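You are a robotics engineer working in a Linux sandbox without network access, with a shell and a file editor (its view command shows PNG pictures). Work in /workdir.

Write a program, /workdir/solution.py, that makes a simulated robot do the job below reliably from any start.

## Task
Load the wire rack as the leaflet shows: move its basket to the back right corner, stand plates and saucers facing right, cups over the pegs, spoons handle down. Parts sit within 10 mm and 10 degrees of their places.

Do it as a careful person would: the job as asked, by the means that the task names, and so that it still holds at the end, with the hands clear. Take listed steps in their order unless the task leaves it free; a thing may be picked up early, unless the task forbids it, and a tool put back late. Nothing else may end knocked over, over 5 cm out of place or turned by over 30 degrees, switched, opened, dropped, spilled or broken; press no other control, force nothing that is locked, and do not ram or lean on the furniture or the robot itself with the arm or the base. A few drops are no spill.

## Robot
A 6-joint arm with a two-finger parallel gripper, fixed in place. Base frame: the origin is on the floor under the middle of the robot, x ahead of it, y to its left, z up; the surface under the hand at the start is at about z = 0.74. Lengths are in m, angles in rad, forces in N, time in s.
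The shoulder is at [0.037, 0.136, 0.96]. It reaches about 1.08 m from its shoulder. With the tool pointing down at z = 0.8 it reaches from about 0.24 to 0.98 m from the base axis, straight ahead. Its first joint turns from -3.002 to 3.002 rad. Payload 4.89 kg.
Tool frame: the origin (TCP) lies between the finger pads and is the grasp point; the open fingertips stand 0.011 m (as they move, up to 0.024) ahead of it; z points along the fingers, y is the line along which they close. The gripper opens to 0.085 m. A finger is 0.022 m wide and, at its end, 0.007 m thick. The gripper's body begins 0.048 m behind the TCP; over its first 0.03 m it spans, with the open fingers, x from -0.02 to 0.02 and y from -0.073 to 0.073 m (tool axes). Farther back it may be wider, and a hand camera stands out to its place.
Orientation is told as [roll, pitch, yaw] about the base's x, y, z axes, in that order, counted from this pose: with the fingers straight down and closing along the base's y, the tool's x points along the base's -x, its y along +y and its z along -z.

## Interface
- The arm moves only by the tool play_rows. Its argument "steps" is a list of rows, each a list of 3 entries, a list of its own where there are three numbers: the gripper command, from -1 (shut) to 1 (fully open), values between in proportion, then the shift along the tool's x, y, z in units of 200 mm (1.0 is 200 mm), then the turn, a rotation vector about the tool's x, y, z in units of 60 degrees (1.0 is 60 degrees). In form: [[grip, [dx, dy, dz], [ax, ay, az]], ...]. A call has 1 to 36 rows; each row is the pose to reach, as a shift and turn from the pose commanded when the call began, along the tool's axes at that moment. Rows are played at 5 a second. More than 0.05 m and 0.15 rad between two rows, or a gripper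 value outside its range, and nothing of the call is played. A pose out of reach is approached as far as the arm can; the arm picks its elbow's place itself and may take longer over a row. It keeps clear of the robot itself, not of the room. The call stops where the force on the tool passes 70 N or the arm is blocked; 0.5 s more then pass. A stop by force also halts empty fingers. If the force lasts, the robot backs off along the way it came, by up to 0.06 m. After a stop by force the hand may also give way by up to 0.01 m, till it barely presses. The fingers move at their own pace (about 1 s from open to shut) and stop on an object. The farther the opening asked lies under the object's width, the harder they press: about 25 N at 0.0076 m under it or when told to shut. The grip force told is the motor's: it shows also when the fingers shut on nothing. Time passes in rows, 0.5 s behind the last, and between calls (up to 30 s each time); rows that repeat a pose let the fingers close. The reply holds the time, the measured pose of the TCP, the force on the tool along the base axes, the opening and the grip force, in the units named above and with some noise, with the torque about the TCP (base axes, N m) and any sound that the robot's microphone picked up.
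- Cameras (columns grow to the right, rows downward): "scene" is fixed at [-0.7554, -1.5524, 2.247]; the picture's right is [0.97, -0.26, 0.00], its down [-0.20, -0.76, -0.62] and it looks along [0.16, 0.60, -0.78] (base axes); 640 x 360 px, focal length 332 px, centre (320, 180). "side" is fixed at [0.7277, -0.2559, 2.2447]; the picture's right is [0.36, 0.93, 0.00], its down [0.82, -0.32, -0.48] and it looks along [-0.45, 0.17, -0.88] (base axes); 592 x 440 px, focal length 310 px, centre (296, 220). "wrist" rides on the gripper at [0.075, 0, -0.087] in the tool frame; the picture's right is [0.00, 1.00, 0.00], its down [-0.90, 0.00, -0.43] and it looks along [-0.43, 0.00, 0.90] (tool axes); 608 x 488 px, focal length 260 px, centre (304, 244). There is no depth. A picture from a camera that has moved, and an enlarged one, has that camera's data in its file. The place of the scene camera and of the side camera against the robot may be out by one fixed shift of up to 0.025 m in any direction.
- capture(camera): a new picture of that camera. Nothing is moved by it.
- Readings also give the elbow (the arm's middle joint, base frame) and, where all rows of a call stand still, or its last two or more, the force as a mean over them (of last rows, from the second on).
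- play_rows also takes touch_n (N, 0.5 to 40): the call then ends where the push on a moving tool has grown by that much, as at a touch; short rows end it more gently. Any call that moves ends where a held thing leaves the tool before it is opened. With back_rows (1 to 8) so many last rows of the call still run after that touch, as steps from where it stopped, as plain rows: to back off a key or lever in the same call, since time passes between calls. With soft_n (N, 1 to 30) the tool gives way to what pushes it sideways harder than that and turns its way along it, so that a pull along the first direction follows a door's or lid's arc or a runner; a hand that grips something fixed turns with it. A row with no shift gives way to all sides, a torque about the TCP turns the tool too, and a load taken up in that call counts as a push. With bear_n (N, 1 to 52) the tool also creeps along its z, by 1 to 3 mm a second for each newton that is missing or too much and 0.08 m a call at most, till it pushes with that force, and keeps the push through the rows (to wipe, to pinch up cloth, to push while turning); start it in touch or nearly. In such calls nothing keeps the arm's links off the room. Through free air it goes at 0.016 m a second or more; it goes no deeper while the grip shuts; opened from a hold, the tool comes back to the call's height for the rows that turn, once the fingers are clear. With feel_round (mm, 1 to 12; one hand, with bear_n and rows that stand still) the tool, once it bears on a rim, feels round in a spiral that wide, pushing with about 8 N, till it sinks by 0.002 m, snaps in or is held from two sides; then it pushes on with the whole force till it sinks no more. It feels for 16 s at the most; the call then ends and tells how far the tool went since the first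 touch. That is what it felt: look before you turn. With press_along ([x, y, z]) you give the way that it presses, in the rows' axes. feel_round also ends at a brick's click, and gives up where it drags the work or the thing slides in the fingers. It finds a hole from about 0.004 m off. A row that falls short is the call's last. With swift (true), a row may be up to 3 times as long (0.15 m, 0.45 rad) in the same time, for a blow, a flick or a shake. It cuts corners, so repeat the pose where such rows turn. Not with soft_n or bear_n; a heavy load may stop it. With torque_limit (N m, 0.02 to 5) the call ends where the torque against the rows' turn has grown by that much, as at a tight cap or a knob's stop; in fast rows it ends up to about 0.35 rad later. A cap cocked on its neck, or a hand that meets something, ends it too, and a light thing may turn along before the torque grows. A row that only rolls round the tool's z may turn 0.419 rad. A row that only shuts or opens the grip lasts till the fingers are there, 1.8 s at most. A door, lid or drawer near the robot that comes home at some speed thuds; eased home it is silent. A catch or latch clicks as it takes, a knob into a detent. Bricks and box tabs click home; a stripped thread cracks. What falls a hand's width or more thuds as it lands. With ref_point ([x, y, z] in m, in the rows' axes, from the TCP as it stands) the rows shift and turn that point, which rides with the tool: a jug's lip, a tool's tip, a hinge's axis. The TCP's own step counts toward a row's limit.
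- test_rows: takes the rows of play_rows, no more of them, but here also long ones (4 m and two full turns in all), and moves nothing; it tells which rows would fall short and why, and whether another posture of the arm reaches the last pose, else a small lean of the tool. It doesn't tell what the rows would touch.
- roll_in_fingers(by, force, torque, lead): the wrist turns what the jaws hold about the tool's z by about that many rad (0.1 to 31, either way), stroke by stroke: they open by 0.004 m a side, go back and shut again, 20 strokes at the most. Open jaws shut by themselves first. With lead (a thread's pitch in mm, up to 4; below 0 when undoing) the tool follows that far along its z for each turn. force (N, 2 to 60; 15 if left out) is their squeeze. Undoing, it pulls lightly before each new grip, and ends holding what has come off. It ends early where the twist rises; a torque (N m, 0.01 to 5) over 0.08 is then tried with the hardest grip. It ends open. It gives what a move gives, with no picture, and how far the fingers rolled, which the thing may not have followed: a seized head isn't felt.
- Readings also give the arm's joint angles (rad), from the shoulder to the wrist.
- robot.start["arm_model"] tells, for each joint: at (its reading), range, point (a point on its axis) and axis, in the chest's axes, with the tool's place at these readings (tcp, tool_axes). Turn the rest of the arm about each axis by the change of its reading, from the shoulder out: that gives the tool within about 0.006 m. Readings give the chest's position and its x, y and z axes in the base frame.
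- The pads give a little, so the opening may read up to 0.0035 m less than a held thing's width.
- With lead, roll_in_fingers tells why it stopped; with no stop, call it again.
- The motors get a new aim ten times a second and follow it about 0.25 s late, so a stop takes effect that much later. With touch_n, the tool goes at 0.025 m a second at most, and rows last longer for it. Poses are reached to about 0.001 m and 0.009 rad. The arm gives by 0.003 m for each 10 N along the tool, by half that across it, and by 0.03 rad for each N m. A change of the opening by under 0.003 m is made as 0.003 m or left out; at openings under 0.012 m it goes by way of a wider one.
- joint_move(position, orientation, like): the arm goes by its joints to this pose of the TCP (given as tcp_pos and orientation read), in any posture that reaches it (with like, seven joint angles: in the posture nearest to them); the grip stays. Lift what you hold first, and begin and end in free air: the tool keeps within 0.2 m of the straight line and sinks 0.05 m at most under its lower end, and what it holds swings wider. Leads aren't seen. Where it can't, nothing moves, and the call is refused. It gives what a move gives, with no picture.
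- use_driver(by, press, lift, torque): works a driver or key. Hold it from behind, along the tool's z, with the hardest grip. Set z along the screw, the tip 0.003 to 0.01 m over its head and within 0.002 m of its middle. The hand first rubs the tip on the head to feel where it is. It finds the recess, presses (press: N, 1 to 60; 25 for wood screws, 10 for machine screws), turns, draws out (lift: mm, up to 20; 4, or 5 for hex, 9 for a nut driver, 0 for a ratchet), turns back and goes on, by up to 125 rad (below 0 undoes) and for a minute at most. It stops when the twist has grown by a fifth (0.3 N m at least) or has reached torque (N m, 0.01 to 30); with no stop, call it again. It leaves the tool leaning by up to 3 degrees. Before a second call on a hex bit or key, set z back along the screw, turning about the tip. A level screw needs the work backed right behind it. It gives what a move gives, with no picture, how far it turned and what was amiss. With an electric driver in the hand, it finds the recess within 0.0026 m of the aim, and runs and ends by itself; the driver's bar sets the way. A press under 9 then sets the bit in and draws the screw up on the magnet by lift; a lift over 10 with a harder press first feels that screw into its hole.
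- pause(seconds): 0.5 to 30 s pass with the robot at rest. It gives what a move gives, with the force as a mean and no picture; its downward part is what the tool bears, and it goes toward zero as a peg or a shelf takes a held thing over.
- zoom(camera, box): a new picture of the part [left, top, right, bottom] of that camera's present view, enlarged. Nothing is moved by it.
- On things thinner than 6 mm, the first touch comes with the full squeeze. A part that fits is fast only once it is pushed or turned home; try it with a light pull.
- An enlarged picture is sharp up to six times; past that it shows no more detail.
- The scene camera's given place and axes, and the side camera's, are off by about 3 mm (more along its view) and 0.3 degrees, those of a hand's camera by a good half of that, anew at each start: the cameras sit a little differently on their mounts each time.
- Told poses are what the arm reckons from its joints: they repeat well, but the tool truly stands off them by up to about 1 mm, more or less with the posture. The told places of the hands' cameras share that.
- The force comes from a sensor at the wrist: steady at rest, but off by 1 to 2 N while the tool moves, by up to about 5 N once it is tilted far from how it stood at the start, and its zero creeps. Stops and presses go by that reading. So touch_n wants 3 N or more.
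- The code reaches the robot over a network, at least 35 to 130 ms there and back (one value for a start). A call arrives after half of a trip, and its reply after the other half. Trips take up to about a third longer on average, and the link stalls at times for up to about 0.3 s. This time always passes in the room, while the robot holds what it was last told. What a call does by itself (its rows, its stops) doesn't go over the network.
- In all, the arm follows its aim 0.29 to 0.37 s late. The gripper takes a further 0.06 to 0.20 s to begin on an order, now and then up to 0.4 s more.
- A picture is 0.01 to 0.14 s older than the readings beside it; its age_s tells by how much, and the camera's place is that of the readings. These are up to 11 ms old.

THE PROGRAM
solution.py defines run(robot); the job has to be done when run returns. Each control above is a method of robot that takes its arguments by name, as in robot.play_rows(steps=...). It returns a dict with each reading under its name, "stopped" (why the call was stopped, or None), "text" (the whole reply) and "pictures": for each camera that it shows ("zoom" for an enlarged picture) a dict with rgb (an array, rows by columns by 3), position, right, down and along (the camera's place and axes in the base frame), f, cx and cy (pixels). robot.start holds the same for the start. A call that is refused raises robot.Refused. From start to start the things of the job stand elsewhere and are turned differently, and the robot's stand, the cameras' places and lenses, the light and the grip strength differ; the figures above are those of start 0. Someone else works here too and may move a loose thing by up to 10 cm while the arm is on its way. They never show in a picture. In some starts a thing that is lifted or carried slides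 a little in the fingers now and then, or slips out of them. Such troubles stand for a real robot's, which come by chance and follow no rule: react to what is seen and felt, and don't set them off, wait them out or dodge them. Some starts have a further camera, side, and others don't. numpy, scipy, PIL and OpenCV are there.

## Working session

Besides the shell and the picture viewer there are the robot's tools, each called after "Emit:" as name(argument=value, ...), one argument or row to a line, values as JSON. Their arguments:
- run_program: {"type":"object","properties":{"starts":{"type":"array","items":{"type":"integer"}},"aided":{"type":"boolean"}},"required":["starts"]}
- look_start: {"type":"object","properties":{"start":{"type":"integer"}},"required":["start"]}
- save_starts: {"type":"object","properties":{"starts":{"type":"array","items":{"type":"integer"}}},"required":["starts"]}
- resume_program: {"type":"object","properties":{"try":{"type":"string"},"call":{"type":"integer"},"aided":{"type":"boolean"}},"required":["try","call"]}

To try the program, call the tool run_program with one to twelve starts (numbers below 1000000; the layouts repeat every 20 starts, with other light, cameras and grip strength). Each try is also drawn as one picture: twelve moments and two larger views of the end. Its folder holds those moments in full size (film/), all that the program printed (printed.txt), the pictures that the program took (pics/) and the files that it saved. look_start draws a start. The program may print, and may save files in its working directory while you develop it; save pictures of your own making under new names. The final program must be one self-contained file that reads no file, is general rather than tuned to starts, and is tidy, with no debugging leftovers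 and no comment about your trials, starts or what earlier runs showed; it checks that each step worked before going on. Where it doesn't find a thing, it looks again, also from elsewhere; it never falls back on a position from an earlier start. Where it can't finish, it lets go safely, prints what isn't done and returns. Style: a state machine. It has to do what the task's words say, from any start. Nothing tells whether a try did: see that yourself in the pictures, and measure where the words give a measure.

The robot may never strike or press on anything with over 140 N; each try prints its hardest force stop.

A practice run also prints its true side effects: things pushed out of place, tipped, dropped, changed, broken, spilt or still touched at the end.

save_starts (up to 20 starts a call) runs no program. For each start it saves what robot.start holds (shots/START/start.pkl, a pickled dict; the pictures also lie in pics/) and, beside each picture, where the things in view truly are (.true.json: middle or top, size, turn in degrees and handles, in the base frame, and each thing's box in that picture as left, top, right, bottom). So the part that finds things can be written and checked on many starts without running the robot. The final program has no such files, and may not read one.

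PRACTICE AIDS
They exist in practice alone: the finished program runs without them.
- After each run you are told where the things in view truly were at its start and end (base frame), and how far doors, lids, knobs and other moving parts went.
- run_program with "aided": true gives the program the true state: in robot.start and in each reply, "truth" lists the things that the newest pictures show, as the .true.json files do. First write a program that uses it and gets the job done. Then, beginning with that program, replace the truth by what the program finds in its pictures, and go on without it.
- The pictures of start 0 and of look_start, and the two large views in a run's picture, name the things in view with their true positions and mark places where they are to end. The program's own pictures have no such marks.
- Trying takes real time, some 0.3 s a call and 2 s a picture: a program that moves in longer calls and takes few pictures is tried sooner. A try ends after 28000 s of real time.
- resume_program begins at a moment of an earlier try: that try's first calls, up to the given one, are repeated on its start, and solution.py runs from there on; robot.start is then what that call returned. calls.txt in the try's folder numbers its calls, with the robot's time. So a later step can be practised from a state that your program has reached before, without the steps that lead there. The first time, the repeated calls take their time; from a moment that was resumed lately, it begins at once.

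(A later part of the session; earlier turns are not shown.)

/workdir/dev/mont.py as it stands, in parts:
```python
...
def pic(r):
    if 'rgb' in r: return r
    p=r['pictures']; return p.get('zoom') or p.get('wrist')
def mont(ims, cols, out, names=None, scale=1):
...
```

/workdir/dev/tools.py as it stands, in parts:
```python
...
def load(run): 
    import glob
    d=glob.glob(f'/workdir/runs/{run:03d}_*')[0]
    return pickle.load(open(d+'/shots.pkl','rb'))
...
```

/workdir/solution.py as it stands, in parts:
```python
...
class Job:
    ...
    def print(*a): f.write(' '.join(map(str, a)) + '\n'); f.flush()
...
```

```bash
cd /workdir && ls && cat dev/lib1.py && cat dev/aided.py
```

```text
dev
layouts.txt
pics
runs
shots
solution.py
start0
import numpy as np, pickle
from scipy.spatial.transform import Rotation as Rot
R0 = np.diag([-1.0, 1.0, -1.0])
def rx(a): return Rot.from_euler('x', a, degrees=True).as_matrix()
def ry(a): return Rot.from_euler('y', a, degrees=True).as_matrix()
def rz(a): return Rot.from_euler('z', a, degrees=True).as_matrix()
def R_of(o): return Rot.from_euler('xyz', o).as_matrix() @ R0
def o_of(R): return Rot.from_matrix(R @ R0.T).as_euler('xyz')
def proj(p, X):
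    d = np.asarray(X, float) - p['position']
    z = d @ p['along']
    return np.stack([p['cx'] + p['f'] * (d @ p['right']) / z, p['cy'] + p['f'] * (d @ p['down']) / z], -1)
class Arm:
    def __init__(s, robot):
        s.r = robot; s.g = 1.0; s.take(robot.start); s.shots = {}
    def take(s, r):
        s.last = r; s.p = np.array(r['tcp_pos'], float); s.R = R_of(r['orientation'])
    def move(s, *way, gap=None, step=0.04, rstep=0.13, hold=0, **kw):
        if gap is not None: s.g = float(np.clip(gap / 0.085 * 2 - 1, -1, 1))
        poses = []; p, R = s.p, s.R
        for w in way:
            q, Q = (w if isinstance(w, tuple) else (w, R)); q = np.array(q, float)
            rv = Rot.from_matrix(R.T @ Q).as_rotvec()
            n = max(1, int(np.ceil(max(np.linalg.norm(q - p) / step, np.linalg.norm(rv) / rstep))))
            poses += [(p + (q - p) * (i + 1) / n, R @ Rot.from_rotvec(rv * (i + 1) / n).as_matrix()) for i in range(n)]
            p, R = q, Q
        poses = poses or [(p, R)]
        poses += [poses[-1]] * hold
        p, R = s.p, s.R
        while poses:
            part, poses = poses[:36], poses[36:]
            rows = [[s.g, list(R.T @ (q - p) / 0.2), list(Rot.from_matrix(R.T @ Q).as_rotvec() / (np.pi / 3))] for q, Q in part]
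            s.take(s.r.play_rows(steps=rows, **kw)); p, R = part[-1]
            if s.last['stopped']:
                if 'as was asked' not in s.last['stopped']: print('STOP', s.last['stopped'])
                break
        return s.last
    def log(s, name):
        r = s.last
        print(name, 't', r['t'], 'p', r['tcp_pos'], 'F', r.get('mean force', r['ft_force']), 'gap', r['finger_gap'], r['gripper_force'], 'touch' if r['stopped'] else '')
    def snap(s, name, zooms=(), cam='wrist'):
        c = s.r.capture(camera=cam); s.shots[name] = c
        P = c['pictures'][cam]; H, W = P['rgb'].shape[:2]
        for i, (X, k) in enumerate(zooms):
            u, v = proj(P, X) if len(X) == 3 else X
            w, h = W / 2 / k, H / 2 / k
            u = np.clip(u, w, W - w); v = np.clip(v, h, H - h)
            s.shots[f'{name}_{i}'] = s.r.zoom(camera=cam, box=[int(u - w), int(v - h), int(u + w), int(v + h)])
        return c
    def save(s): pickle.dump(s.shots, open('shots.pkl', 'wb'))
class Job:
    def __init__(s, robot, rack, yaw=0):
        s.a = Arm(robot); s.o = np.array([rack[0], rack[1], 0]); s.K = rz(yaw); s.D = s.K @ R0
    def W(s, X, Y, z): return s.o + s.K @ [X / 1e3, Y / 1e3, z / 1e3]
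    def up(s, z=1.0): return np.array([s.a.p[0], s.a.p[1], z])
    def near(s, truth, name, p):
        c = [t for t in truth if name in t['name']]
        return min(c, key=lambda t: np.linalg.norm(np.array(t['centre']) - p)) if c else None
    def show(s, tag, name, p):
        tr = s.a.snap(tag)['truth']; t = s.near(tr, name, p)
        for q in tr:
            if 'wire rack' in q['name']: s.o = np.array([*q['centre'][:2], 0]) + s.K @ [0.003, 0, 0]
        if t: print('   ', tag, name, ((s.K.T @ (np.array(t['centre']) - s.o)) * 1e3).round(), 'yaw', t['yaw'], 'tilt', t['tilt'])
        return t
    def basket(s):
        a = s.a
        a.move(s.up(1.05), (s.W(-58, 57, 1050), s.D), s.W(-58, 57, 960), gap=0.035)
        t = s.show('b0', 'basket', s.W(-58, 57, 844)); c = np.array(t['centre'])
        a.move(c + [0, 0, .1], (c + [0, 0, .052], s.D), step=0.02)
        a.move(gap=0, hold=2); a.log('basket grip')
        a.move(s.up(1.0), s.W(104, -85, 1000), s.W(104, -85, 975), step=0.03)
        s.show('b1', 'basket', a.p)
        a.move((s.W(104, -85, 912), s.D), step=0.015)
        a.move((s.W(104, -85, 885), s.D), step=0.005, touch_n=4); a.log('basket down')
        a.move(gap=0.035); a.move(s.up(0.98))
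        s.show('b2', 'basket', a.p)
    def dish(s, Y0, k):
        a = s.a; big = k < 3; Rr = 0.075 if big else 0.065; wall = 21 if big else 25; name = 'plate' if big else 'saucer'
        def frame(lean): return s.K @ rx(-lean)
        def tool(c, lean):
            F = frame(lean); top = c + F @ [0, -0.0065, Rr]; R = F @ rx(wall) @ R0
            return top + R[:, 2] * (-0.001), R
        c = s.W(-30, Y0, 845 if big else 835)
        p, R = tool(c, 16)
        a.move(s.up(1.02), (np.array([p[0], p[1], 1.02]), R), p - R[:, 2] * 0.05, gap=0.024)
        t = s.show(f'd{k}a', name, c); c = np.array(t['centre']); lean = 90 - t['tilt']
        p, R = tool(c, lean)
        a.move((p - R[:, 2] * 0.04, R), p, step=0.015); a.log('at dish')
        a.move(gap=0, hold=2); a.log('dish grip')
        s.show(f'd{k}b', name, c)
        up = frame(10)[:, 2]
        a.move(p + up * 0.05, step=0.01); a.log('dish lift')
        Y = 148.4 - 31 * k - 15.5
        zc = 861 if big else 850
        goal = s.W(-58, Y + 0.09 * (zc - 794.5) + 0.5, zc)
        q, Q = tool(goal, 7); along = frame(5)[:, 2]
        hi = 1.11 if big else 1.09
        a.move(p + up * 0.1, np.array([*(p + up * 0.1)[:2], hi]), (q + along * (hi - q[2]), Q), q + along * 0.1, step=0.03)
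        s.show(f'd{k}c', name, goal + along * .1)
        print('    want', ((s.K.T @ (goal + along * .1 - s.o)) * 1e3).round())
        a.move((q + along * 0.1, Q), q + along * 0.012, step=0.012); a.log('dish in')
        a.move(q - along * 0.012, step=0.004, touch_n=3); a.log('dish down')
        s.show(f'd{k}d', name, goal)
        foot = s.W(-58, Y - 6, 795); T = s.K @ rx(-5) @ s.K.T
        a.move((foot + T @ (a.p - foot) + [0, 0, .001], T @ a.R), rstep=0.03); a.log('dish lean')
        a.move(gap=0.022, hold=1); a.log('open')
        a.move(a.p - a.R[:, 2] * 0.06, step=0.02)
        s.show(f'd{k}e', name, goal)
    def cup(s, X0, Y0, X1, Y1, yaw0, yaw1, k):
        a = s.a
        c = s.W(X0, Y0, 792); R = s.K @ rz(yaw0) @ R0
        a.move(s.up(1.0), (s.W(X0, Y0, 1000), R), s.W(X0, Y0, 900), gap=0.07)
        t = s.show(f'c{k}a', 'cup', c); c = np.array(t['centre'])
        a.move((c + [0, 0, 0.07], R), c + [0, 0, 0.016], step=0.015); a.log('at cup')
        a.move(gap=0.0, hold=2); a.log('cup grip')
        s.show(f'c{k}b', 'cup', c)
        Q = s.K @ rz(yaw1) @ R0
        a.move(s.up(0.86), step=0.012)
        a.move(s.up(0.99), (s.W(X1, Y1, 990), Q), s.W(X1, Y1, 900), step=0.03)
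        s.show(f'c{k}c', 'cup', a.p)
        a.move((s.W(X1, Y1, 840), Q), step=0.012)
        a.move((s.W(X1, Y1, 815), Q), step=0.004, touch_n=3); a.log('cup down')
        s.show(f'c{k}d', 'cup', a.p)
        a.move(gap=0.062, hold=1); a.log('open')
        a.move(s.up(0.93), step=0.02)
        s.show(f'c{k}e', 'cup', s.W(X1, Y1, 812))
    def spoon(s, Y0, Y1, yaw, k):
        a = s.a; al = 55
        c = s.W(-87, Y0, 773); R = s.K @ ry(90 - al) @ R0
        a.move(s.up(1.0), (s.W(-30, Y0, 1000), R), c - R[:, 2] * 0.08, gap=0.018)
        t = s.show(f's{k}a', 'spoon', c); c = np.array(t['centre']); c[2] = 0.775
        cross = c + s.K @ [0.008, 0, 0]
        p = cross - R[:, 2] * (0.024 - 0.004)
        a.move((p - R[:, 2] * 0.04, R), p, step=0.012); a.log('at spoon')
        a.move(gap=0.0, hold=2); a.log('spoon grip')
        s.show(f's{k}b', 'spoon', c)
        tip = R.T @ (c + s.K @ [-0.0665, 0, 0] - p)
        a.move(s.up(0.83), step=0.012)
        Q = s.K @ rz(yaw) @ ry(-al) @ R0
        def at(z): return (s.W(104, Y1, z) - Q @ tip, Q)
        a.move(s.up(1.02), (np.array([*at(0)[0][:2], 1.03]), Q), at(930), step=0.03)
        s.show(f's{k}c', 'spoon', s.W(104, Y1, 996))
        a.move(at(875), step=0.015)
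        s.show(f's{k}d', 'spoon', s.W(104, Y1, 940))
        a.move(at(803), step=0.005, touch_n=3); a.log('spoon in')
        s.show(f's{k}e', 'spoon', s.W(104, Y1, 870))
        a.move(gap=0.014, hold=1); a.log('open')
        s.show(f's{k}f', 'spoon', s.W(104, Y1, 860))
        back = s.K @ rz(yaw) @ [-1, 0, 0]
        a.move(a.p + back * 0.015, step=0.005)
        s.show(f's{k}g', 'spoon', s.W(104, Y1, 850))
        V = s.K @ rz(90) @ R0
        a.move(s.up(0.97), (s.W(104, Y1, 970), V), gap=0.04)
        s.show(f's{k}h', 'spoon', s.W(104, Y1, 850))
        a.move((s.W(104, Y1, 915), V), step=0.012)
        a.move(gap=0, hold=2); a.log('regrip')
        s.show(f's{k}i', 'spoon', s.W(104, Y1, 850))
        a.move((s.W(104, Y1, 945), V), step=0.012)
        V2 = s.K @ rz(-90) @ R0
        a.move((s.W(104, Y1, 945), s.D), (s.W(104, Y1, 945), V2))
        a.move((s.W(104, Y1, 905), V2), step=0.005, touch_n=3); a.log('set')
        s.show(f's{k}j', 'spoon', s.W(104, Y1, 850))
        a.move(gap=0.03, hold=1)
        a.move(s.up(0.98), step=0.02)
        s.show(f's{k}k', 'spoon', s.W(104, Y1, 850))
```

```bash
cd /workdir && cat dev/fitrack.py && cat dev/tools.py && cat dev/mont.py && cat dev/lib0.py && cat layouts.txt | head -40
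```

```text
import sys; sys.path.insert(0,'/workdir/dev')
from tools import *
from scipy.optimize import least_squares
from scipy.ndimage import map_coordinates
s=load(7); s5=load(5); s4=load(4)
views=[pic(s[k]) for k in ['A1','A2','A3','A4','F0','F1','F2','R0','R1','G0','H0']]+[pic(s5[k]) for k in ['U0']]+[pic(s4[k]) for k in ['t0','t1','t2','t3']]
P0=dict(x=.588,y=.185,yaw=0,zf=.7803,zc=.777,c1=.044,c2=.126,rx=.140,ry=.180,zr=.846,mx=.140,my=.180,zm=.8135,t1=-.025,t2=-.093,zb=.793,ty=.1485,tp=.031,tl=.09,
        c0=0,cc1=0,cc2=0,r0=0,r1=0,r2=0,df=0)
names=list(P0)
def segs(P):
    S=[]
    for k in range(-9,10): S.append(([-.125,.018*k,P['zf']],[.125,.018*k,P['zf']],.0017))
    for x in (-P['c2'],-P['c1'],P['c1'],P['c2']): S.append(([x,-.16,P['zc']],[x,.16,P['zc']],.002))
    for sg in (-1,1):
        S.append(([sg*P['rx'],-.16,P['zr']],[sg*P['rx'],.16,P['zr']],.0025))
        S.append(([-.12,sg*P['ry'],P['zr']],[.12,sg*P['ry'],P['zr']],.0025))
        S.append(([sg*P['mx'],-.16,P['zm']],[sg*P['mx'],.16,P['zm']],.002))
        S.append(([-.12,sg*P['my'],P['zm']],[.12,sg*P['my'],P['zm']],.002))
    for x in (P['t1'],P['t2']):
        S.append(([x,-.05,P['zb']],[x,.155,P['zb']],.002))
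        for k in range(7):
            y=P['ty']-k*P['tp']
            S.append(([x,y+P['tl']*.008,.798],[x,y+P['tl']*.06,.85],.0016))
    return S
def pts(P,n=24):
    S=segs(P); t=np.linspace(0,1,n)[:,None]
    X=np.concatenate([np.array(a)*(1-t)+np.array(b)*t for a,b,r in S]); T=np.concatenate([np.tile(np.subtract(b,a)/np.linalg.norm(np.subtract(b,a)),(n,1)) for a,b,r in S])
    r=np.repeat([q[2] for q in S],n)
    R=Rot.from_euler('z',P['yaw']).as_matrix()
    return X@R.T+[P['x'],P['y'],0],T@R.T,r
def cam(p,P):
    Rc=np.array([p['right'],p['down'],p['along']]).T
    q=dict(p); q['position']=p['position']+Rc@[P['c0'],P['cc1'],P['cc2']]
    Rc=Rc@Rot.from_rotvec([P['r0'],P['r1'],P['r2']]).as_matrix()
    q['right'],q['down'],q['along']=Rc.T; q['f']=p['f']*(1+P['df'])
    return q
def match(p,P,rng):
    X,T,r=pts(P); q=cam(p,P)
    uv=proj(q,X); t=proj(q,X+1e-3*T)-uv; t/=np.linalg.norm(t,axis=1)[:,None]; n=t[:,::-1]*[1,-1]
    z=(X-q['position'])@q['along']; sc=q['f']/z
    g=p['rgb'].astype(np.float32).min(2)
    o=np.arange(-60,61)*1e-4
    G=uv[:,None]+n[:,None]*(o[None,:,None]*sc[:,None,None])*1.5
    prof=map_coordinates(g,[G[...,1]-.5,G[...,0]-.5],order=1,cval=np.nan)
    d=np.gradient(prof,axis=1)
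    idx=[];tg=[]
    for i in range(len(X)):
        if np.isnan(prof[i]).any() or z[i]<0.05: continue
        best=None
        w=int(round(r[i]/1.5e-4)); m=int(rng/1.5e-4)
        c=np.arange(60-m,61+m)
        dd=np.convolve(d[i],np.ones(5)/5,'same')
        sc_=np.minimum(dd[c-w],-dd[c+w]); j=c[np.argmax(sc_)]
        if sc_.max()<4: continue
        lo=j-w-4+np.argmax(dd[j-w-4:j-w+5]); hi=j+w-4+np.argmin(dd[j+w-4:j+w+5])
        idx.append(i); tg.append(uv[i]+n[i]*((lo+hi)/2-60)*1.5e-4*sc[i])
    idx=np.array(idx); return idx,np.array(tg),n[idx],sc[idx]
P=dict(P0)
for it,rng in enumerate([.005,.005,.004,.004,.003,.003,.002,.002,.0015]):
    M=[match(p,P,rng) for p in views]
    def res(v):
        Q=dict(zip(names,v)); X,_,_=pts(Q)
        out=[((proj(cam(p,Q),X[i])-tg)*n).sum(1)/sc*1000 for p,(i,tg,n,sc) in zip(views,M)]
        out.append([Q['c0']/.002,Q['cc1']/.002,Q['cc2']/.002,Q['r0']/.003,Q['r1']/.003,Q['r2']/.003,Q["df"]/.0001])
        return np.concatenate(out)
    r=least_squares(res,[P[k] for k in names],loss='cauchy',f_scale=max(.3,rng*250),x_scale=1e-3,max_nfev=15)
    P=dict(zip(names,r.x))
    print(len(r.fun),np.median(abs(r.fun)))
print({k:round(float(v),4) for k,v in P.items()})
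pickle.dump(P,open('/tmp/P.pkl','wb'))
ims=[]
for p in [views[i] for i in (0,4,5,7,8,9)]:
    im=p['rgb'].copy(); X,_,_=pts(P); 
    for u,v in proj(cam(p,P),X): cv2.circle(im,(int(u),int(v)),1,(255,0,0),-1)
    ims.append(im[::-1,::-1])
mont(ims,3,'/tmp/m.png')
import numpy as np, pickle, cv2, sys
sys.path.insert(0,'/workdir/dev')
from lib0 import *
from mont import pic, mont
from PIL import Image
def load(run): 
    import glob
    d=glob.glob(f'/workdir/runs/{run:03d}_*')[0]
    return pickle.load(open(d+'/shots.pkl','rb'))
def ortho(ps, o, eu, ev, ur, vr, res, grid=0.01):
    """image whose columns run along eu, rows along ev"""
    u=np.arange(ur[0],ur[1],res); v=np.arange(vr[0],vr[1],res)
    U,V=np.meshgrid(u,v)
    X=np.array(o)+U[...,None]*np.array(eu)+V[...,None]*np.array(ev)
    out=np.zeros(U.shape+(3,),np.uint8)
    for p in ps:
        uv=(proj(p,X)-0.5).astype(np.float32)
        im=cv2.remap(p['rgb'],uv[...,0],uv[...,1],cv2.INTER_CUBIC)
        h,w=p['rgb'].shape[:2]
        ok=(uv[...,0]>=0)&(uv[...,0]<w-1)&(uv[...,1]>=0)&(uv[...,1]<h-1)
        out[ok]=im[ok]
    if grid:
        for k in range(int(np.ceil(ur[0]/grid)),int(ur[1]/grid)+1):
            x=int(round((k*grid-ur[0])/res))
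            cv2.line(out,(x,0),(x,12 if k%5 else 25),(0,255,0),1)
            if k%2==0: cv2.putText(out,str(round(k*grid*1000)),(x-10,36),0,0.35,(0,255,0))
            for j in range(int(np.ceil(vr[0]/grid)),int(vr[1]/grid)+1):
                y=int(round((j*grid-vr[0])/res))
                if 0<=y<out.shape[0] and 0<=x<out.shape[1]: out[y:y+1,max(0,x-1):x+2]=(255,0,255); out[max(0,y-1):y+2,x:x+1]=(255,0,255)
        for k in range(int(np.ceil(vr[0]/grid)),int(vr[1]/grid)+1):
            y=int(round((k*grid-vr[0])/res))
            cv2.line(out,(0,y),(12 if k%5 else 25,y),(0,255,0),1)
            if k%2==0: cv2.putText(out,str(round(k*grid*1000)),(26,y+3),0,0.35,(0,255,0))
    return out
def show(im,name='/tmp/m.png'): Image.fromarray(np.ascontiguousarray(im)).save(name)
import sys, pickle, numpy as np
from PIL import Image, ImageDraw
def pic(r):
    if 'rgb' in r: return r
    p=r['pictures']; return p.get('zoom') or p.get('wrist')
def mont(ims, cols, out, names=None, scale=1):
    w=max(i.shape[1] for i in ims); h=max(i.shape[0] for i in ims)
    rows=(len(ims)+cols-1)//cols
    M=Image.new('RGB',(w*cols,h*rows))
    for k,i in enumerate(ims):
        M.paste(Image.fromarray(np.ascontiguousarray(i)),((k%cols)*w,(k//cols)*h))
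        if names: ImageDraw.Draw(M).text(((k%cols)*w+3,(k//cols)*h+3),names[k],fill=(0,255,0))
    if scale!=1: M=M.resize((int(M.width*scale),int(M.height*scale)),Image.LANCZOS)
    M.save(out)
if __name__=='__main__':
    s=pickle.load(open(sys.argv[1],'rb'))
    cols=int(sys.argv[2]); names=sys.argv[3:] or list(s)
    ims=[pic(s[n.rstrip('!')])['rgb'] for n in names]
    ims=[i[::-1,::-1] if n.endswith('!') else i for i,n in zip(ims,names)]
    mont(ims,cols,'/tmp/m.png',names)
import numpy as np, pickle
from scipy.spatial.transform import Rotation as Rot
R0 = np.diag([-1.0, 1.0, -1.0])
def R_of(o):
    return Rot.from_euler('xyz', o).as_matrix() @ R0
def o_of(R):
    return Rot.from_matrix(R @ R0.T).as_euler('xyz')
class Arm:
    def __init__(s, robot):
        s.r = robot; s.last = robot.start
        s.p = np.array(robot.start['tcp_pos'], float); s.R = R_of(robot.start['orientation']); s.g = 1.0
    def move(s, p=None, R=None, g=None, step=0.045, rstep=0.14, hold=0, **kw):
        p = s.p if p is None else np.array(p, float); R = s.R if R is None else R
        g = s.g if g is None else g
        while True:
            d = s.R.T @ (p - s.p); rv = Rot.from_matrix(s.R.T @ R).as_rotvec()
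            n = max(1, int(np.ceil(max(np.linalg.norm(d) / step, np.linalg.norm(rv) / rstep))))
            m = min(n, 36 - hold)
            rows = [[g, list(d * (i + 1) / n / 0.2), list(rv * (i + 1) / n / (np.pi / 3))] for i in range(m)]
            rows += [rows[-1]] * hold
            s.last = s.r.play_rows(steps=rows, **kw)
            s.g = g
            if s.last['stopped']:
                print('stopped', s.last['text'])
                s.p = np.array(s.last['tcp_pos'], float); s.R = R_of(s.last['orientation'])
                return s.last
            s.p = s.p + s.R @ d * m / n; s.R = s.R @ Rot.from_rotvec(rv * m / n).as_matrix()
            if m == n: return s.last
CAM_P = np.array([0.075, 0, -0.087])
_s, _c = 0.4286, 0.9035
CAM_R = np.array([[0, 1, 0], [-_c, 0, -_s], [-_s, 0, _c]]).T
def tool_for(cam, target, down_hint, above=0.3):
    """tool pose so that the camera is at cam and sees target `above` rad over the picture's middle"""
    al = np.array(target, float) - cam; al /= np.linalg.norm(al)
    dn = np.array(down_hint, float); dn -= al * (dn @ al); dn /= np.linalg.norm(dn)
    al, dn = al * np.cos(above) + dn * np.sin(above), dn * np.cos(above) - al * np.sin(above)
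    Rc = np.array([np.cross(dn, al), dn, al]).T
    R = Rc @ CAM_R.T
    return np.array(cam) - R @ CAM_P, R
def proj(p, X):
    d = np.asarray(X, float) - p['position']
    z = d @ p['along']
    return np.stack([p['cx'] + p['f'] * (d @ p['right']) / z, p['cy'] + p['f'] * (d @ p['down']) / z], -1)
class Viewer:
    def __init__(s, robot, a): s.robot=robot; s.a=a; s.shots={}
    def snap(s, name, zooms=(), cam='wrist'):
        c = s.robot.capture(camera=cam); s.shots[name] = c
        P = c['pictures'][cam]; H, W = P['rgb'].shape[:2]
        for i, (X, k) in enumerate(zooms):
            u, v = proj(P, X) if len(X) == 3 else X
            w, h = W / 2 / k, H / 2 / k
            u = np.clip(u, w, W - w); v = np.clip(v, h, H - h)
            s.shots[f'{name}{i}'] = s.robot.zoom(camera=cam, box=[int(u - w), int(v - h), int(u + w), int(v + h)])
        return c
    def view(s, name, cam, target, hint, zooms=(), above=0.3):
        a = s.a
        p, R = tool_for(np.array(cam), target, hint, above)
        a.move([a.p[0], a.p[1], max(a.p[2], 1.05)])
        a.move([p[0], p[1], max(p[2], 1.05)], R)
        a.move(p, R, hold=2)
        return s.snap(name, zooms)
    def save(s): pickle.dump(s.shots, open('shots.pkl', 'wb'))
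START 0 [0.4915, 0.2073, 1.0924] [0.0, 0.0, 0.002] [-0.0001, 0.0, 0.9599] ['scene', 'wrist', 'side'] 259.6 (488, 608, 3)
    coffee spoon [0.501, -0.211, 0.773] [0.133, 0.027, 0.007] 0.0 0 [0.77, 0.777]
    coffee spoon [0.501, -0.158, 0.773] [0.133, 0.027, 0.007] 0.0 0 [0.77, 0.777]
    coffee spoon [0.501, -0.105, 0.773] [0.133, 0.027, 0.007] 0.0 0 [0.77, 0.777]
    coffee spoon [0.502, -0.052, 0.773] [0.133, 0.027, 0.007] 0.0 0 [0.77, 0.777]
    demitasse cup [0.618, -0.18, 0.792] [0.056, 0.056, 0.06] -90.0 0 [0.762, 0.822]
    demitasse cup [0.618, -0.08, 0.792] [0.056, 0.056, 0.06] -90.0 0 [0.762, 0.822]
    demitasse cup [0.706, -0.18, 0.792] [0.056, 0.056, 0.06] -90.0 0 [0.762, 0.822]
    demitasse cup [0.706, -0.08, 0.792] [0.056, 0.056, 0.06] -90.0 0 [0.762, 0.822]
    slotted basket [0.53, 0.242, 0.844] [0.17, 0.052, 0.124] -90.0 0 [0.782, 0.906]
    small saucer [0.558, 0.409, 0.835] [0.13, 0.13, 0.015] -90.0 75 [0.77, 0.899]
    small saucer [0.558, 0.512, 0.835] [0.13, 0.13, 0.015] -90.0 75 [0.77, 0.899]
    small saucer [0.558, 0.547, 0.835] [0.13, 0.13, 0.015] -90.0 75 [0.77, 0.899]
    small wire rack [0.585, 0.185, 0.814] [0.374, 0.29, 0.104] -90.0 0 [0.762, 0.866]
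    tea plate [0.558, 0.446, 0.845] [0.15, 0.15, 0.015] -90.0 74 [0.771, 0.92]
    tea plate [0.558, 0.481, 0.845] [0.15, 0.15, 0.015] -90.0 74 [0.771, 0.92]
    tea plate [0.558, 0.584, 0.845] [0.15, 0.15, 0.015] -90.0 74 [0.771, 0.92]
START 1 [0.504, 0.2079, 1.0601] [0.0, 0.002, -0.002] [-0.0002, 0.0, 0.96] ['scene', 'wrist', 'side'] 259.6 (488, 608, 3)
    coffee spoon [0.501, -0.311, 0.773] [0.133, 0.027, 0.007] 0.0 0 [0.77, 0.777]
    coffee spoon [0.501, -0.258, 0.773] [0.133, 0.027, 0.007] 0.0 0 [0.77, 0.777]
    coffee spoon [0.501, -0.205, 0.773] [0.133, 0.027, 0.007] 0.0 0 [0.77, 0.777]
    coffee spoon [0.502, -0.152, 0.773] [0.133, 0.027, 0.007] 0.0 0 [0.77, 0.777]
    demitasse cup [0.618, -0.28, 0.792] [0.056, 0.056, 0.06] -90.0 0 [0.762, 0.822]
    demitasse cup [0.618, -0.18, 0.792] [0.056, 0.056, 0.06] -90.0 0 [0.762, 0.822]
    demitasse cup [0.706, -0.28, 0.792] [0.056, 0.056, 0.06] -90.0 0 [0.762, 0.822]
    demitasse cup [0.706, -0.18, 0.792] [0.056, 0.056, 0.06] -90.0 0 [0.762, 0.822]
    slotted basket [0.53, 0.142, 0.844] [0.17, 0.052, 0.124] -90.0 0 [0.782, 0.906]
    small saucer [0.558, 0.309, 0.835] [0.13, 0.13, 0.015] -90.0 75 [0.77, 0.899]
    small saucer [0.558, 0.412, 0.835] [0.13, 0.13, 0.015] -90.0 75 [0.77, 0.899]
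    small saucer [0.558, 0.447, 0.835] [0.13, 0.13, 0.015] -90.0 75 [0.77, 0.899]
    small wire rack [0.585, 0.085, 0.814] [0.374, 0.29, 0.104] -90.0 0 [0.762, 0.866]
    tea plate [0.558, 0.346, 0.845] [0.15, 0.15, 0.015] -90.0 74 [0.771, 0.92]
    tea plate [0.558, 0.381, 0.845] [0.15, 0.15, 0.015] -90.0 74 [0.771, 0.92]
    tea plate [0.558, 0.484, 0.845] [0.15, 0.15, 0.015] -90.0 74 [0.771, 0.92]
START 2 [0.3899, -0.2788, 1.0443] [0.0, 0.001, 0.0] [-0.0, 0.0001, 0.96] ['scene', 'wrist', 'side'] 259.6 (488, 608, 3)
    coffee spoon [0.602, -0.361, 0.773] [0.133, 0.027, 0.007] 0.0 0 [0.77, 0.777]
    coffee spoon [0.602, -0.308, 0.773] [0.133, 0.027, 0.007] 0.0 0 [0.77, 0.777]
    coffee spoon [0.602, -0.255, 0.773] [0.133, 0.027, 0.007] 0.0 0 [0.77, 0.777]
    coffee spoon [0.602, -0.202, 0.773] [0.133, 0.027, 0.007] 0.0 0 [0.77, 0.777]
    demitasse cup [0.718, -0.33, 0.792] [0.056, 0.056, 0.06] -90.0 0 [0.762, 0.822]
```

View /workdir/start0/pics/000_wrist.png

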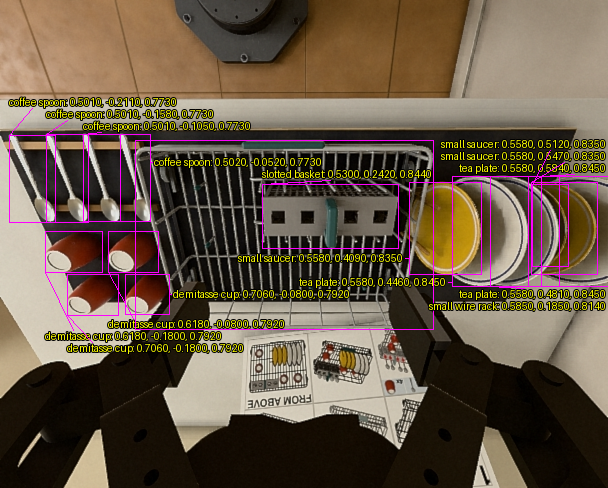

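```bash
cd /workdir && cat > /tmp/a.py <<'E'
import sys; sys.path.insert(0,'dev')
from tools import *
ims=[pickle.load(open(f'shots/{i}/start.pkl','rb'))['pictures']['wrist']['rgb'] for i in range(20)]
mont(ims,5,'/tmp/m.png',[str(i) for i in range(20)],0.62)
E
python3 /tmp/a.py; ls runs
```

```text
002_start1
003_start0
004_start0
005_start0
006_start0
007_start0
008_start0
009_start0
010_start0
011_start1
011_start2
011_start3
011_start4
011_start5
011_start6
012_start0
013_start10
013_start11
013_start12
013_start13
013_start14
013_start7
013_start8
013_start9
```

View /tmp/m.png

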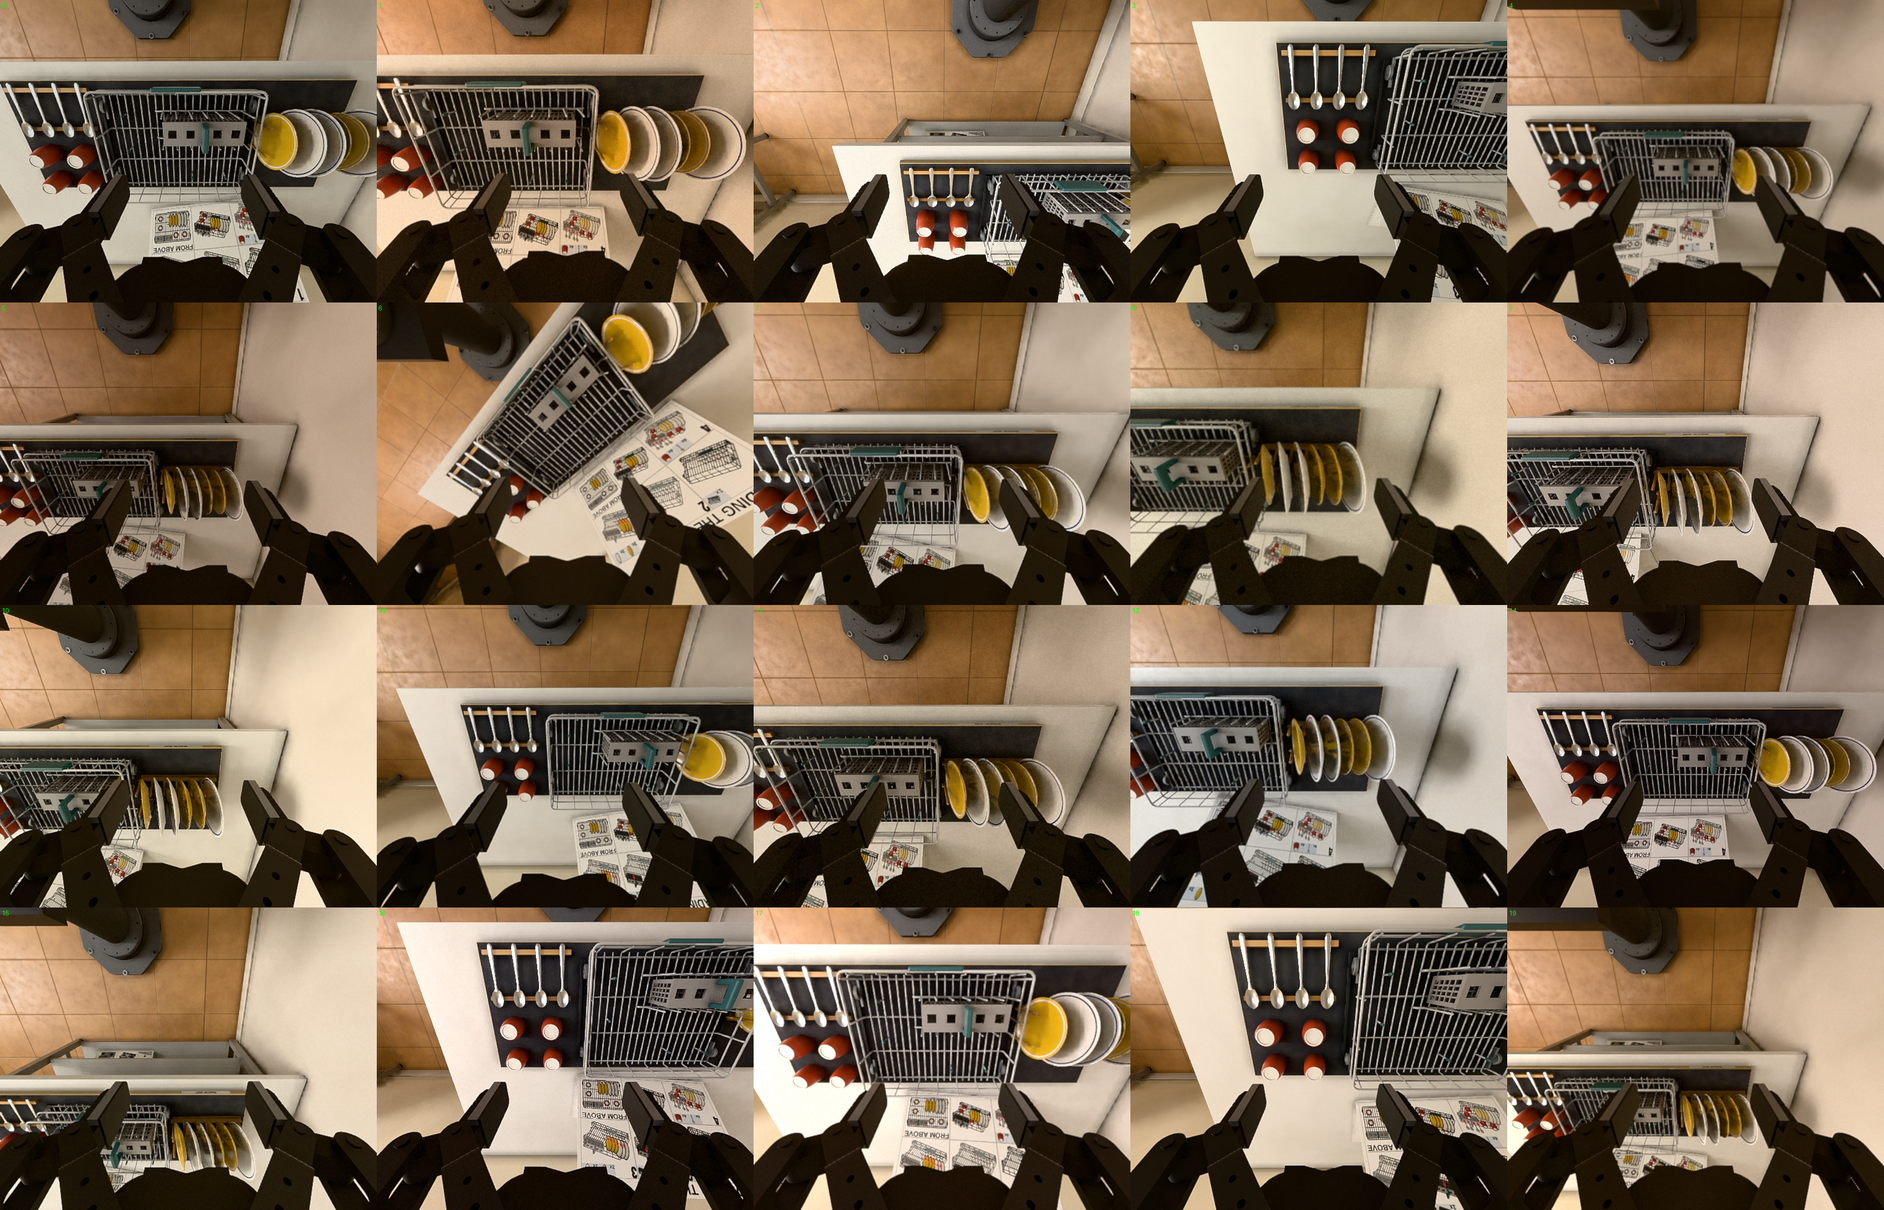

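```bash
cd /workdir && cat > /tmp/a.py <<'E'
import sys; sys.path.insert(0,'dev')
from tools import *
S=[pickle.load(open(f'shots/{i}/start.pkl','rb')) for i in range(20)]
ims=[s['pictures']['scene']['rgb'] for s in S[:12]]
mont(ims,3,'/tmp/m.png',[str(i) for i in range(20)],0.8)
print([k for k in S[0]]); print({k:(v if k!='rgb' else v.shape) for k,v in S[0]['pictures']['wrist'].items()})
print([ (round(s['pictures']['scene']['f']),round(s['pictures']['wrist']['f'],1)) for s in S])
print(S[0]['arm_model'])
E
python3 /tmp/a.py
```

```text
['stopped', 'text', 't', 'tcp_pos', 'orientation', 'ft_force', 'wrist_torque', 'finger_gap', 'gripper_force', 'joint angles', 'elbow', 'chest position', 'chest axes', 'pictures', 'arm_model']
{'position': array([0.4168, 0.2067, 1.1798]), 'right': array([-2.4e-03,  1.0e+00,  7.0e-04]), 'down': array([0.9035, 0.0019, 0.4286]), 'along': array([ 0.4286,  0.0017, -0.9035]), 'f': 259.6, 'cx': 304.0, 'cy': 244.0, 'age_s': 0.053, 'rgb': (488, 608, 3)}
[(332, 259.6), (383, 259.6), (365, 259.6), (297, 259.6), (375, 259.6), (343, 259.6), (385, 259.6), (494, 259.6), (410, 259.6), (397, 259.6), (447, 259.6), (218, 259.6), (393, 259.6), (287, 259.6), (390, 259.6), (292, 259.6), (352, 259.6), (444, 259.6), (361, 259.6), (416, 259.6)]
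{'at': [0.16406, -0.06859, 0.0, 1.76505, 1.69559, 1.57149, 0.16249], 'range': [[-2.96706, 2.96706], [-1.65806, 1.95477], [0.0, 0.0], [0.03491, 2.86234], [-1.15192, 4.76475], [-2.96706, 2.96706], [-3.05433, 3.05433]], 'point': [[0.06, 0.0, 0.0], [0.0375, 0.1361, 0.0], [0.0375, 0.1361, 0.0], [0.0301, 0.0022, 0.424], [0.4138, 0.0657, 0.3749], [0.3931, 0.191, 0.3749], [0.4917, 0.2072, 0.2748]], 'axis': [[0.0, 0.0, 1.0], [-0.1633, 0.9866, 0.0], [0.0, 0.0, 0.0], [-0.1633, 0.9866, 0.0], [0.1633, -0.9866, 0.0], [-0.9866, -0.1633, 0.0009], [-0.0008, -0.0008, -1.0]], 'slides': [False, False, False, False, False, False, False], 'tcp': [0.4915, 0.2071, 0.1327], 'tool_axes': [[-1.0, -0.0016, 0.0008], [-0.0016, 1.0, -0.0008], [-0.0008, -0.0008, -1.0]]}
```

View /tmp/m.png

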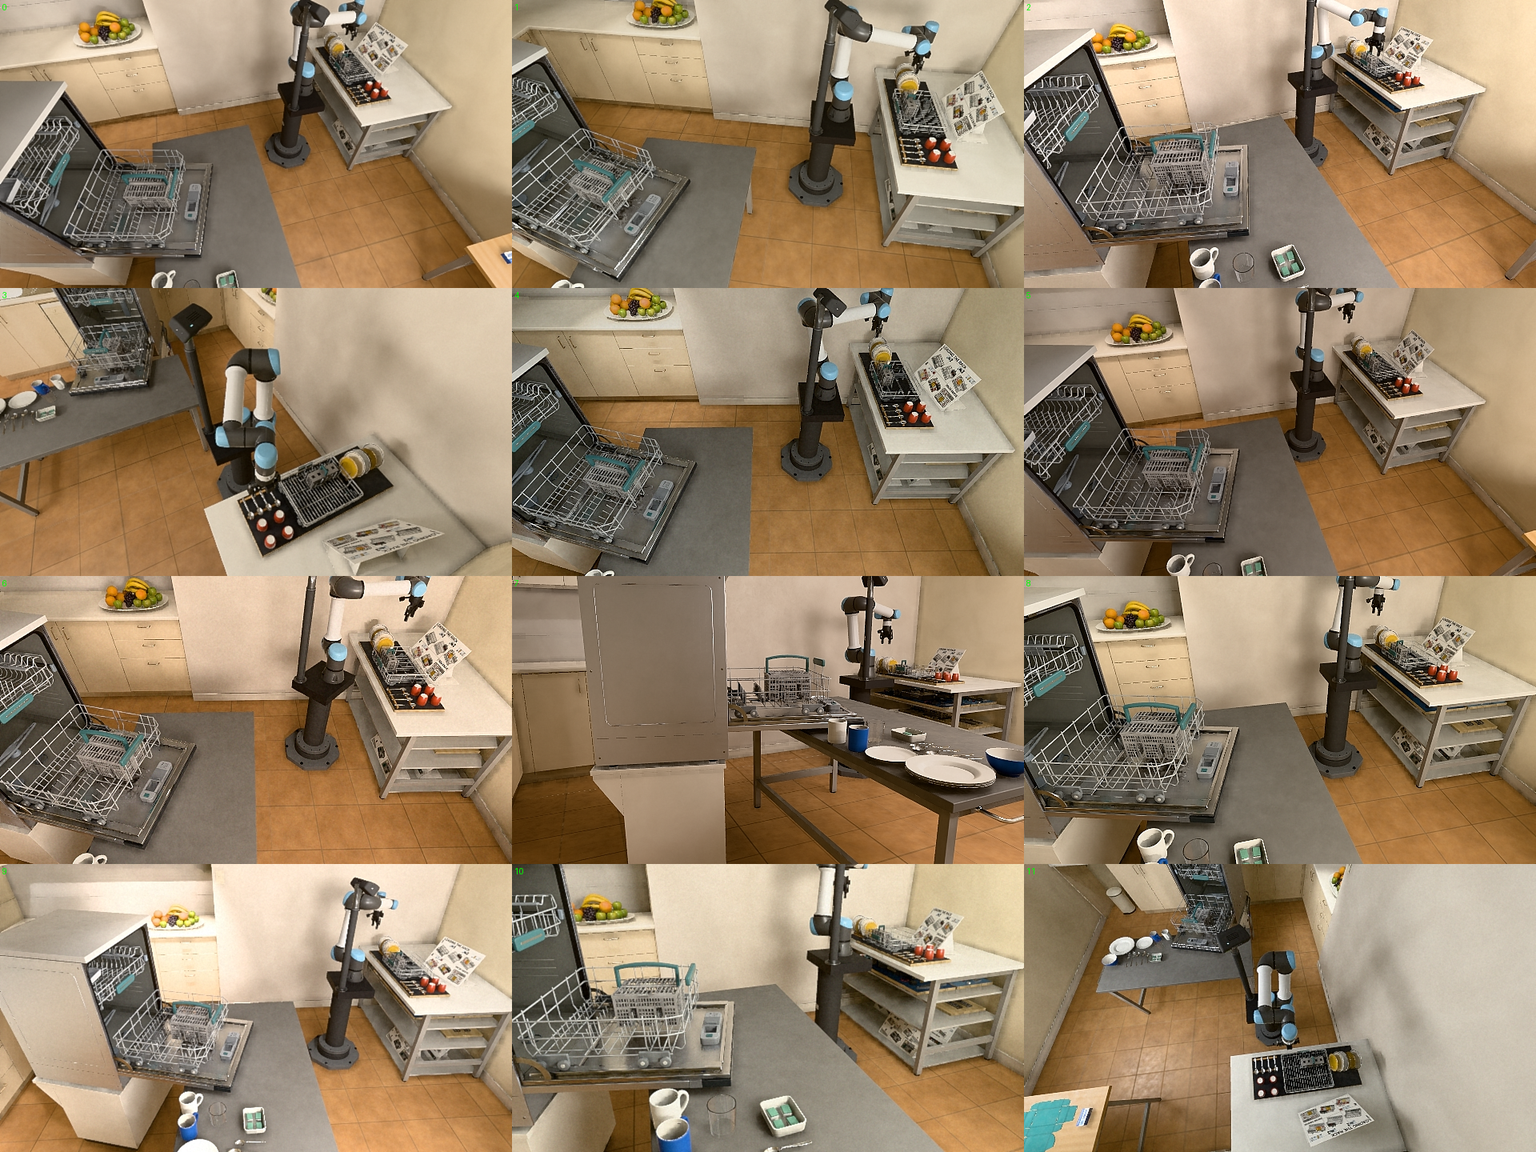

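```bash
cd /workdir && cat > /tmp/a.py <<'E'
import sys; sys.path.insert(0,'dev')
from tools import *
s=pickle.load(open('runs/011_start4/shots.pkl','rb'))
names='b0 b1 b2 d0a d0b d1c d1d d1e d3a d5e c0a c0c'.split()
mont([pic(s[n])['rgb'] for n in names],4,'/tmp/m.png',names,0.75)
E
python3 /tmp/a.py
```

```text
(no output)
```

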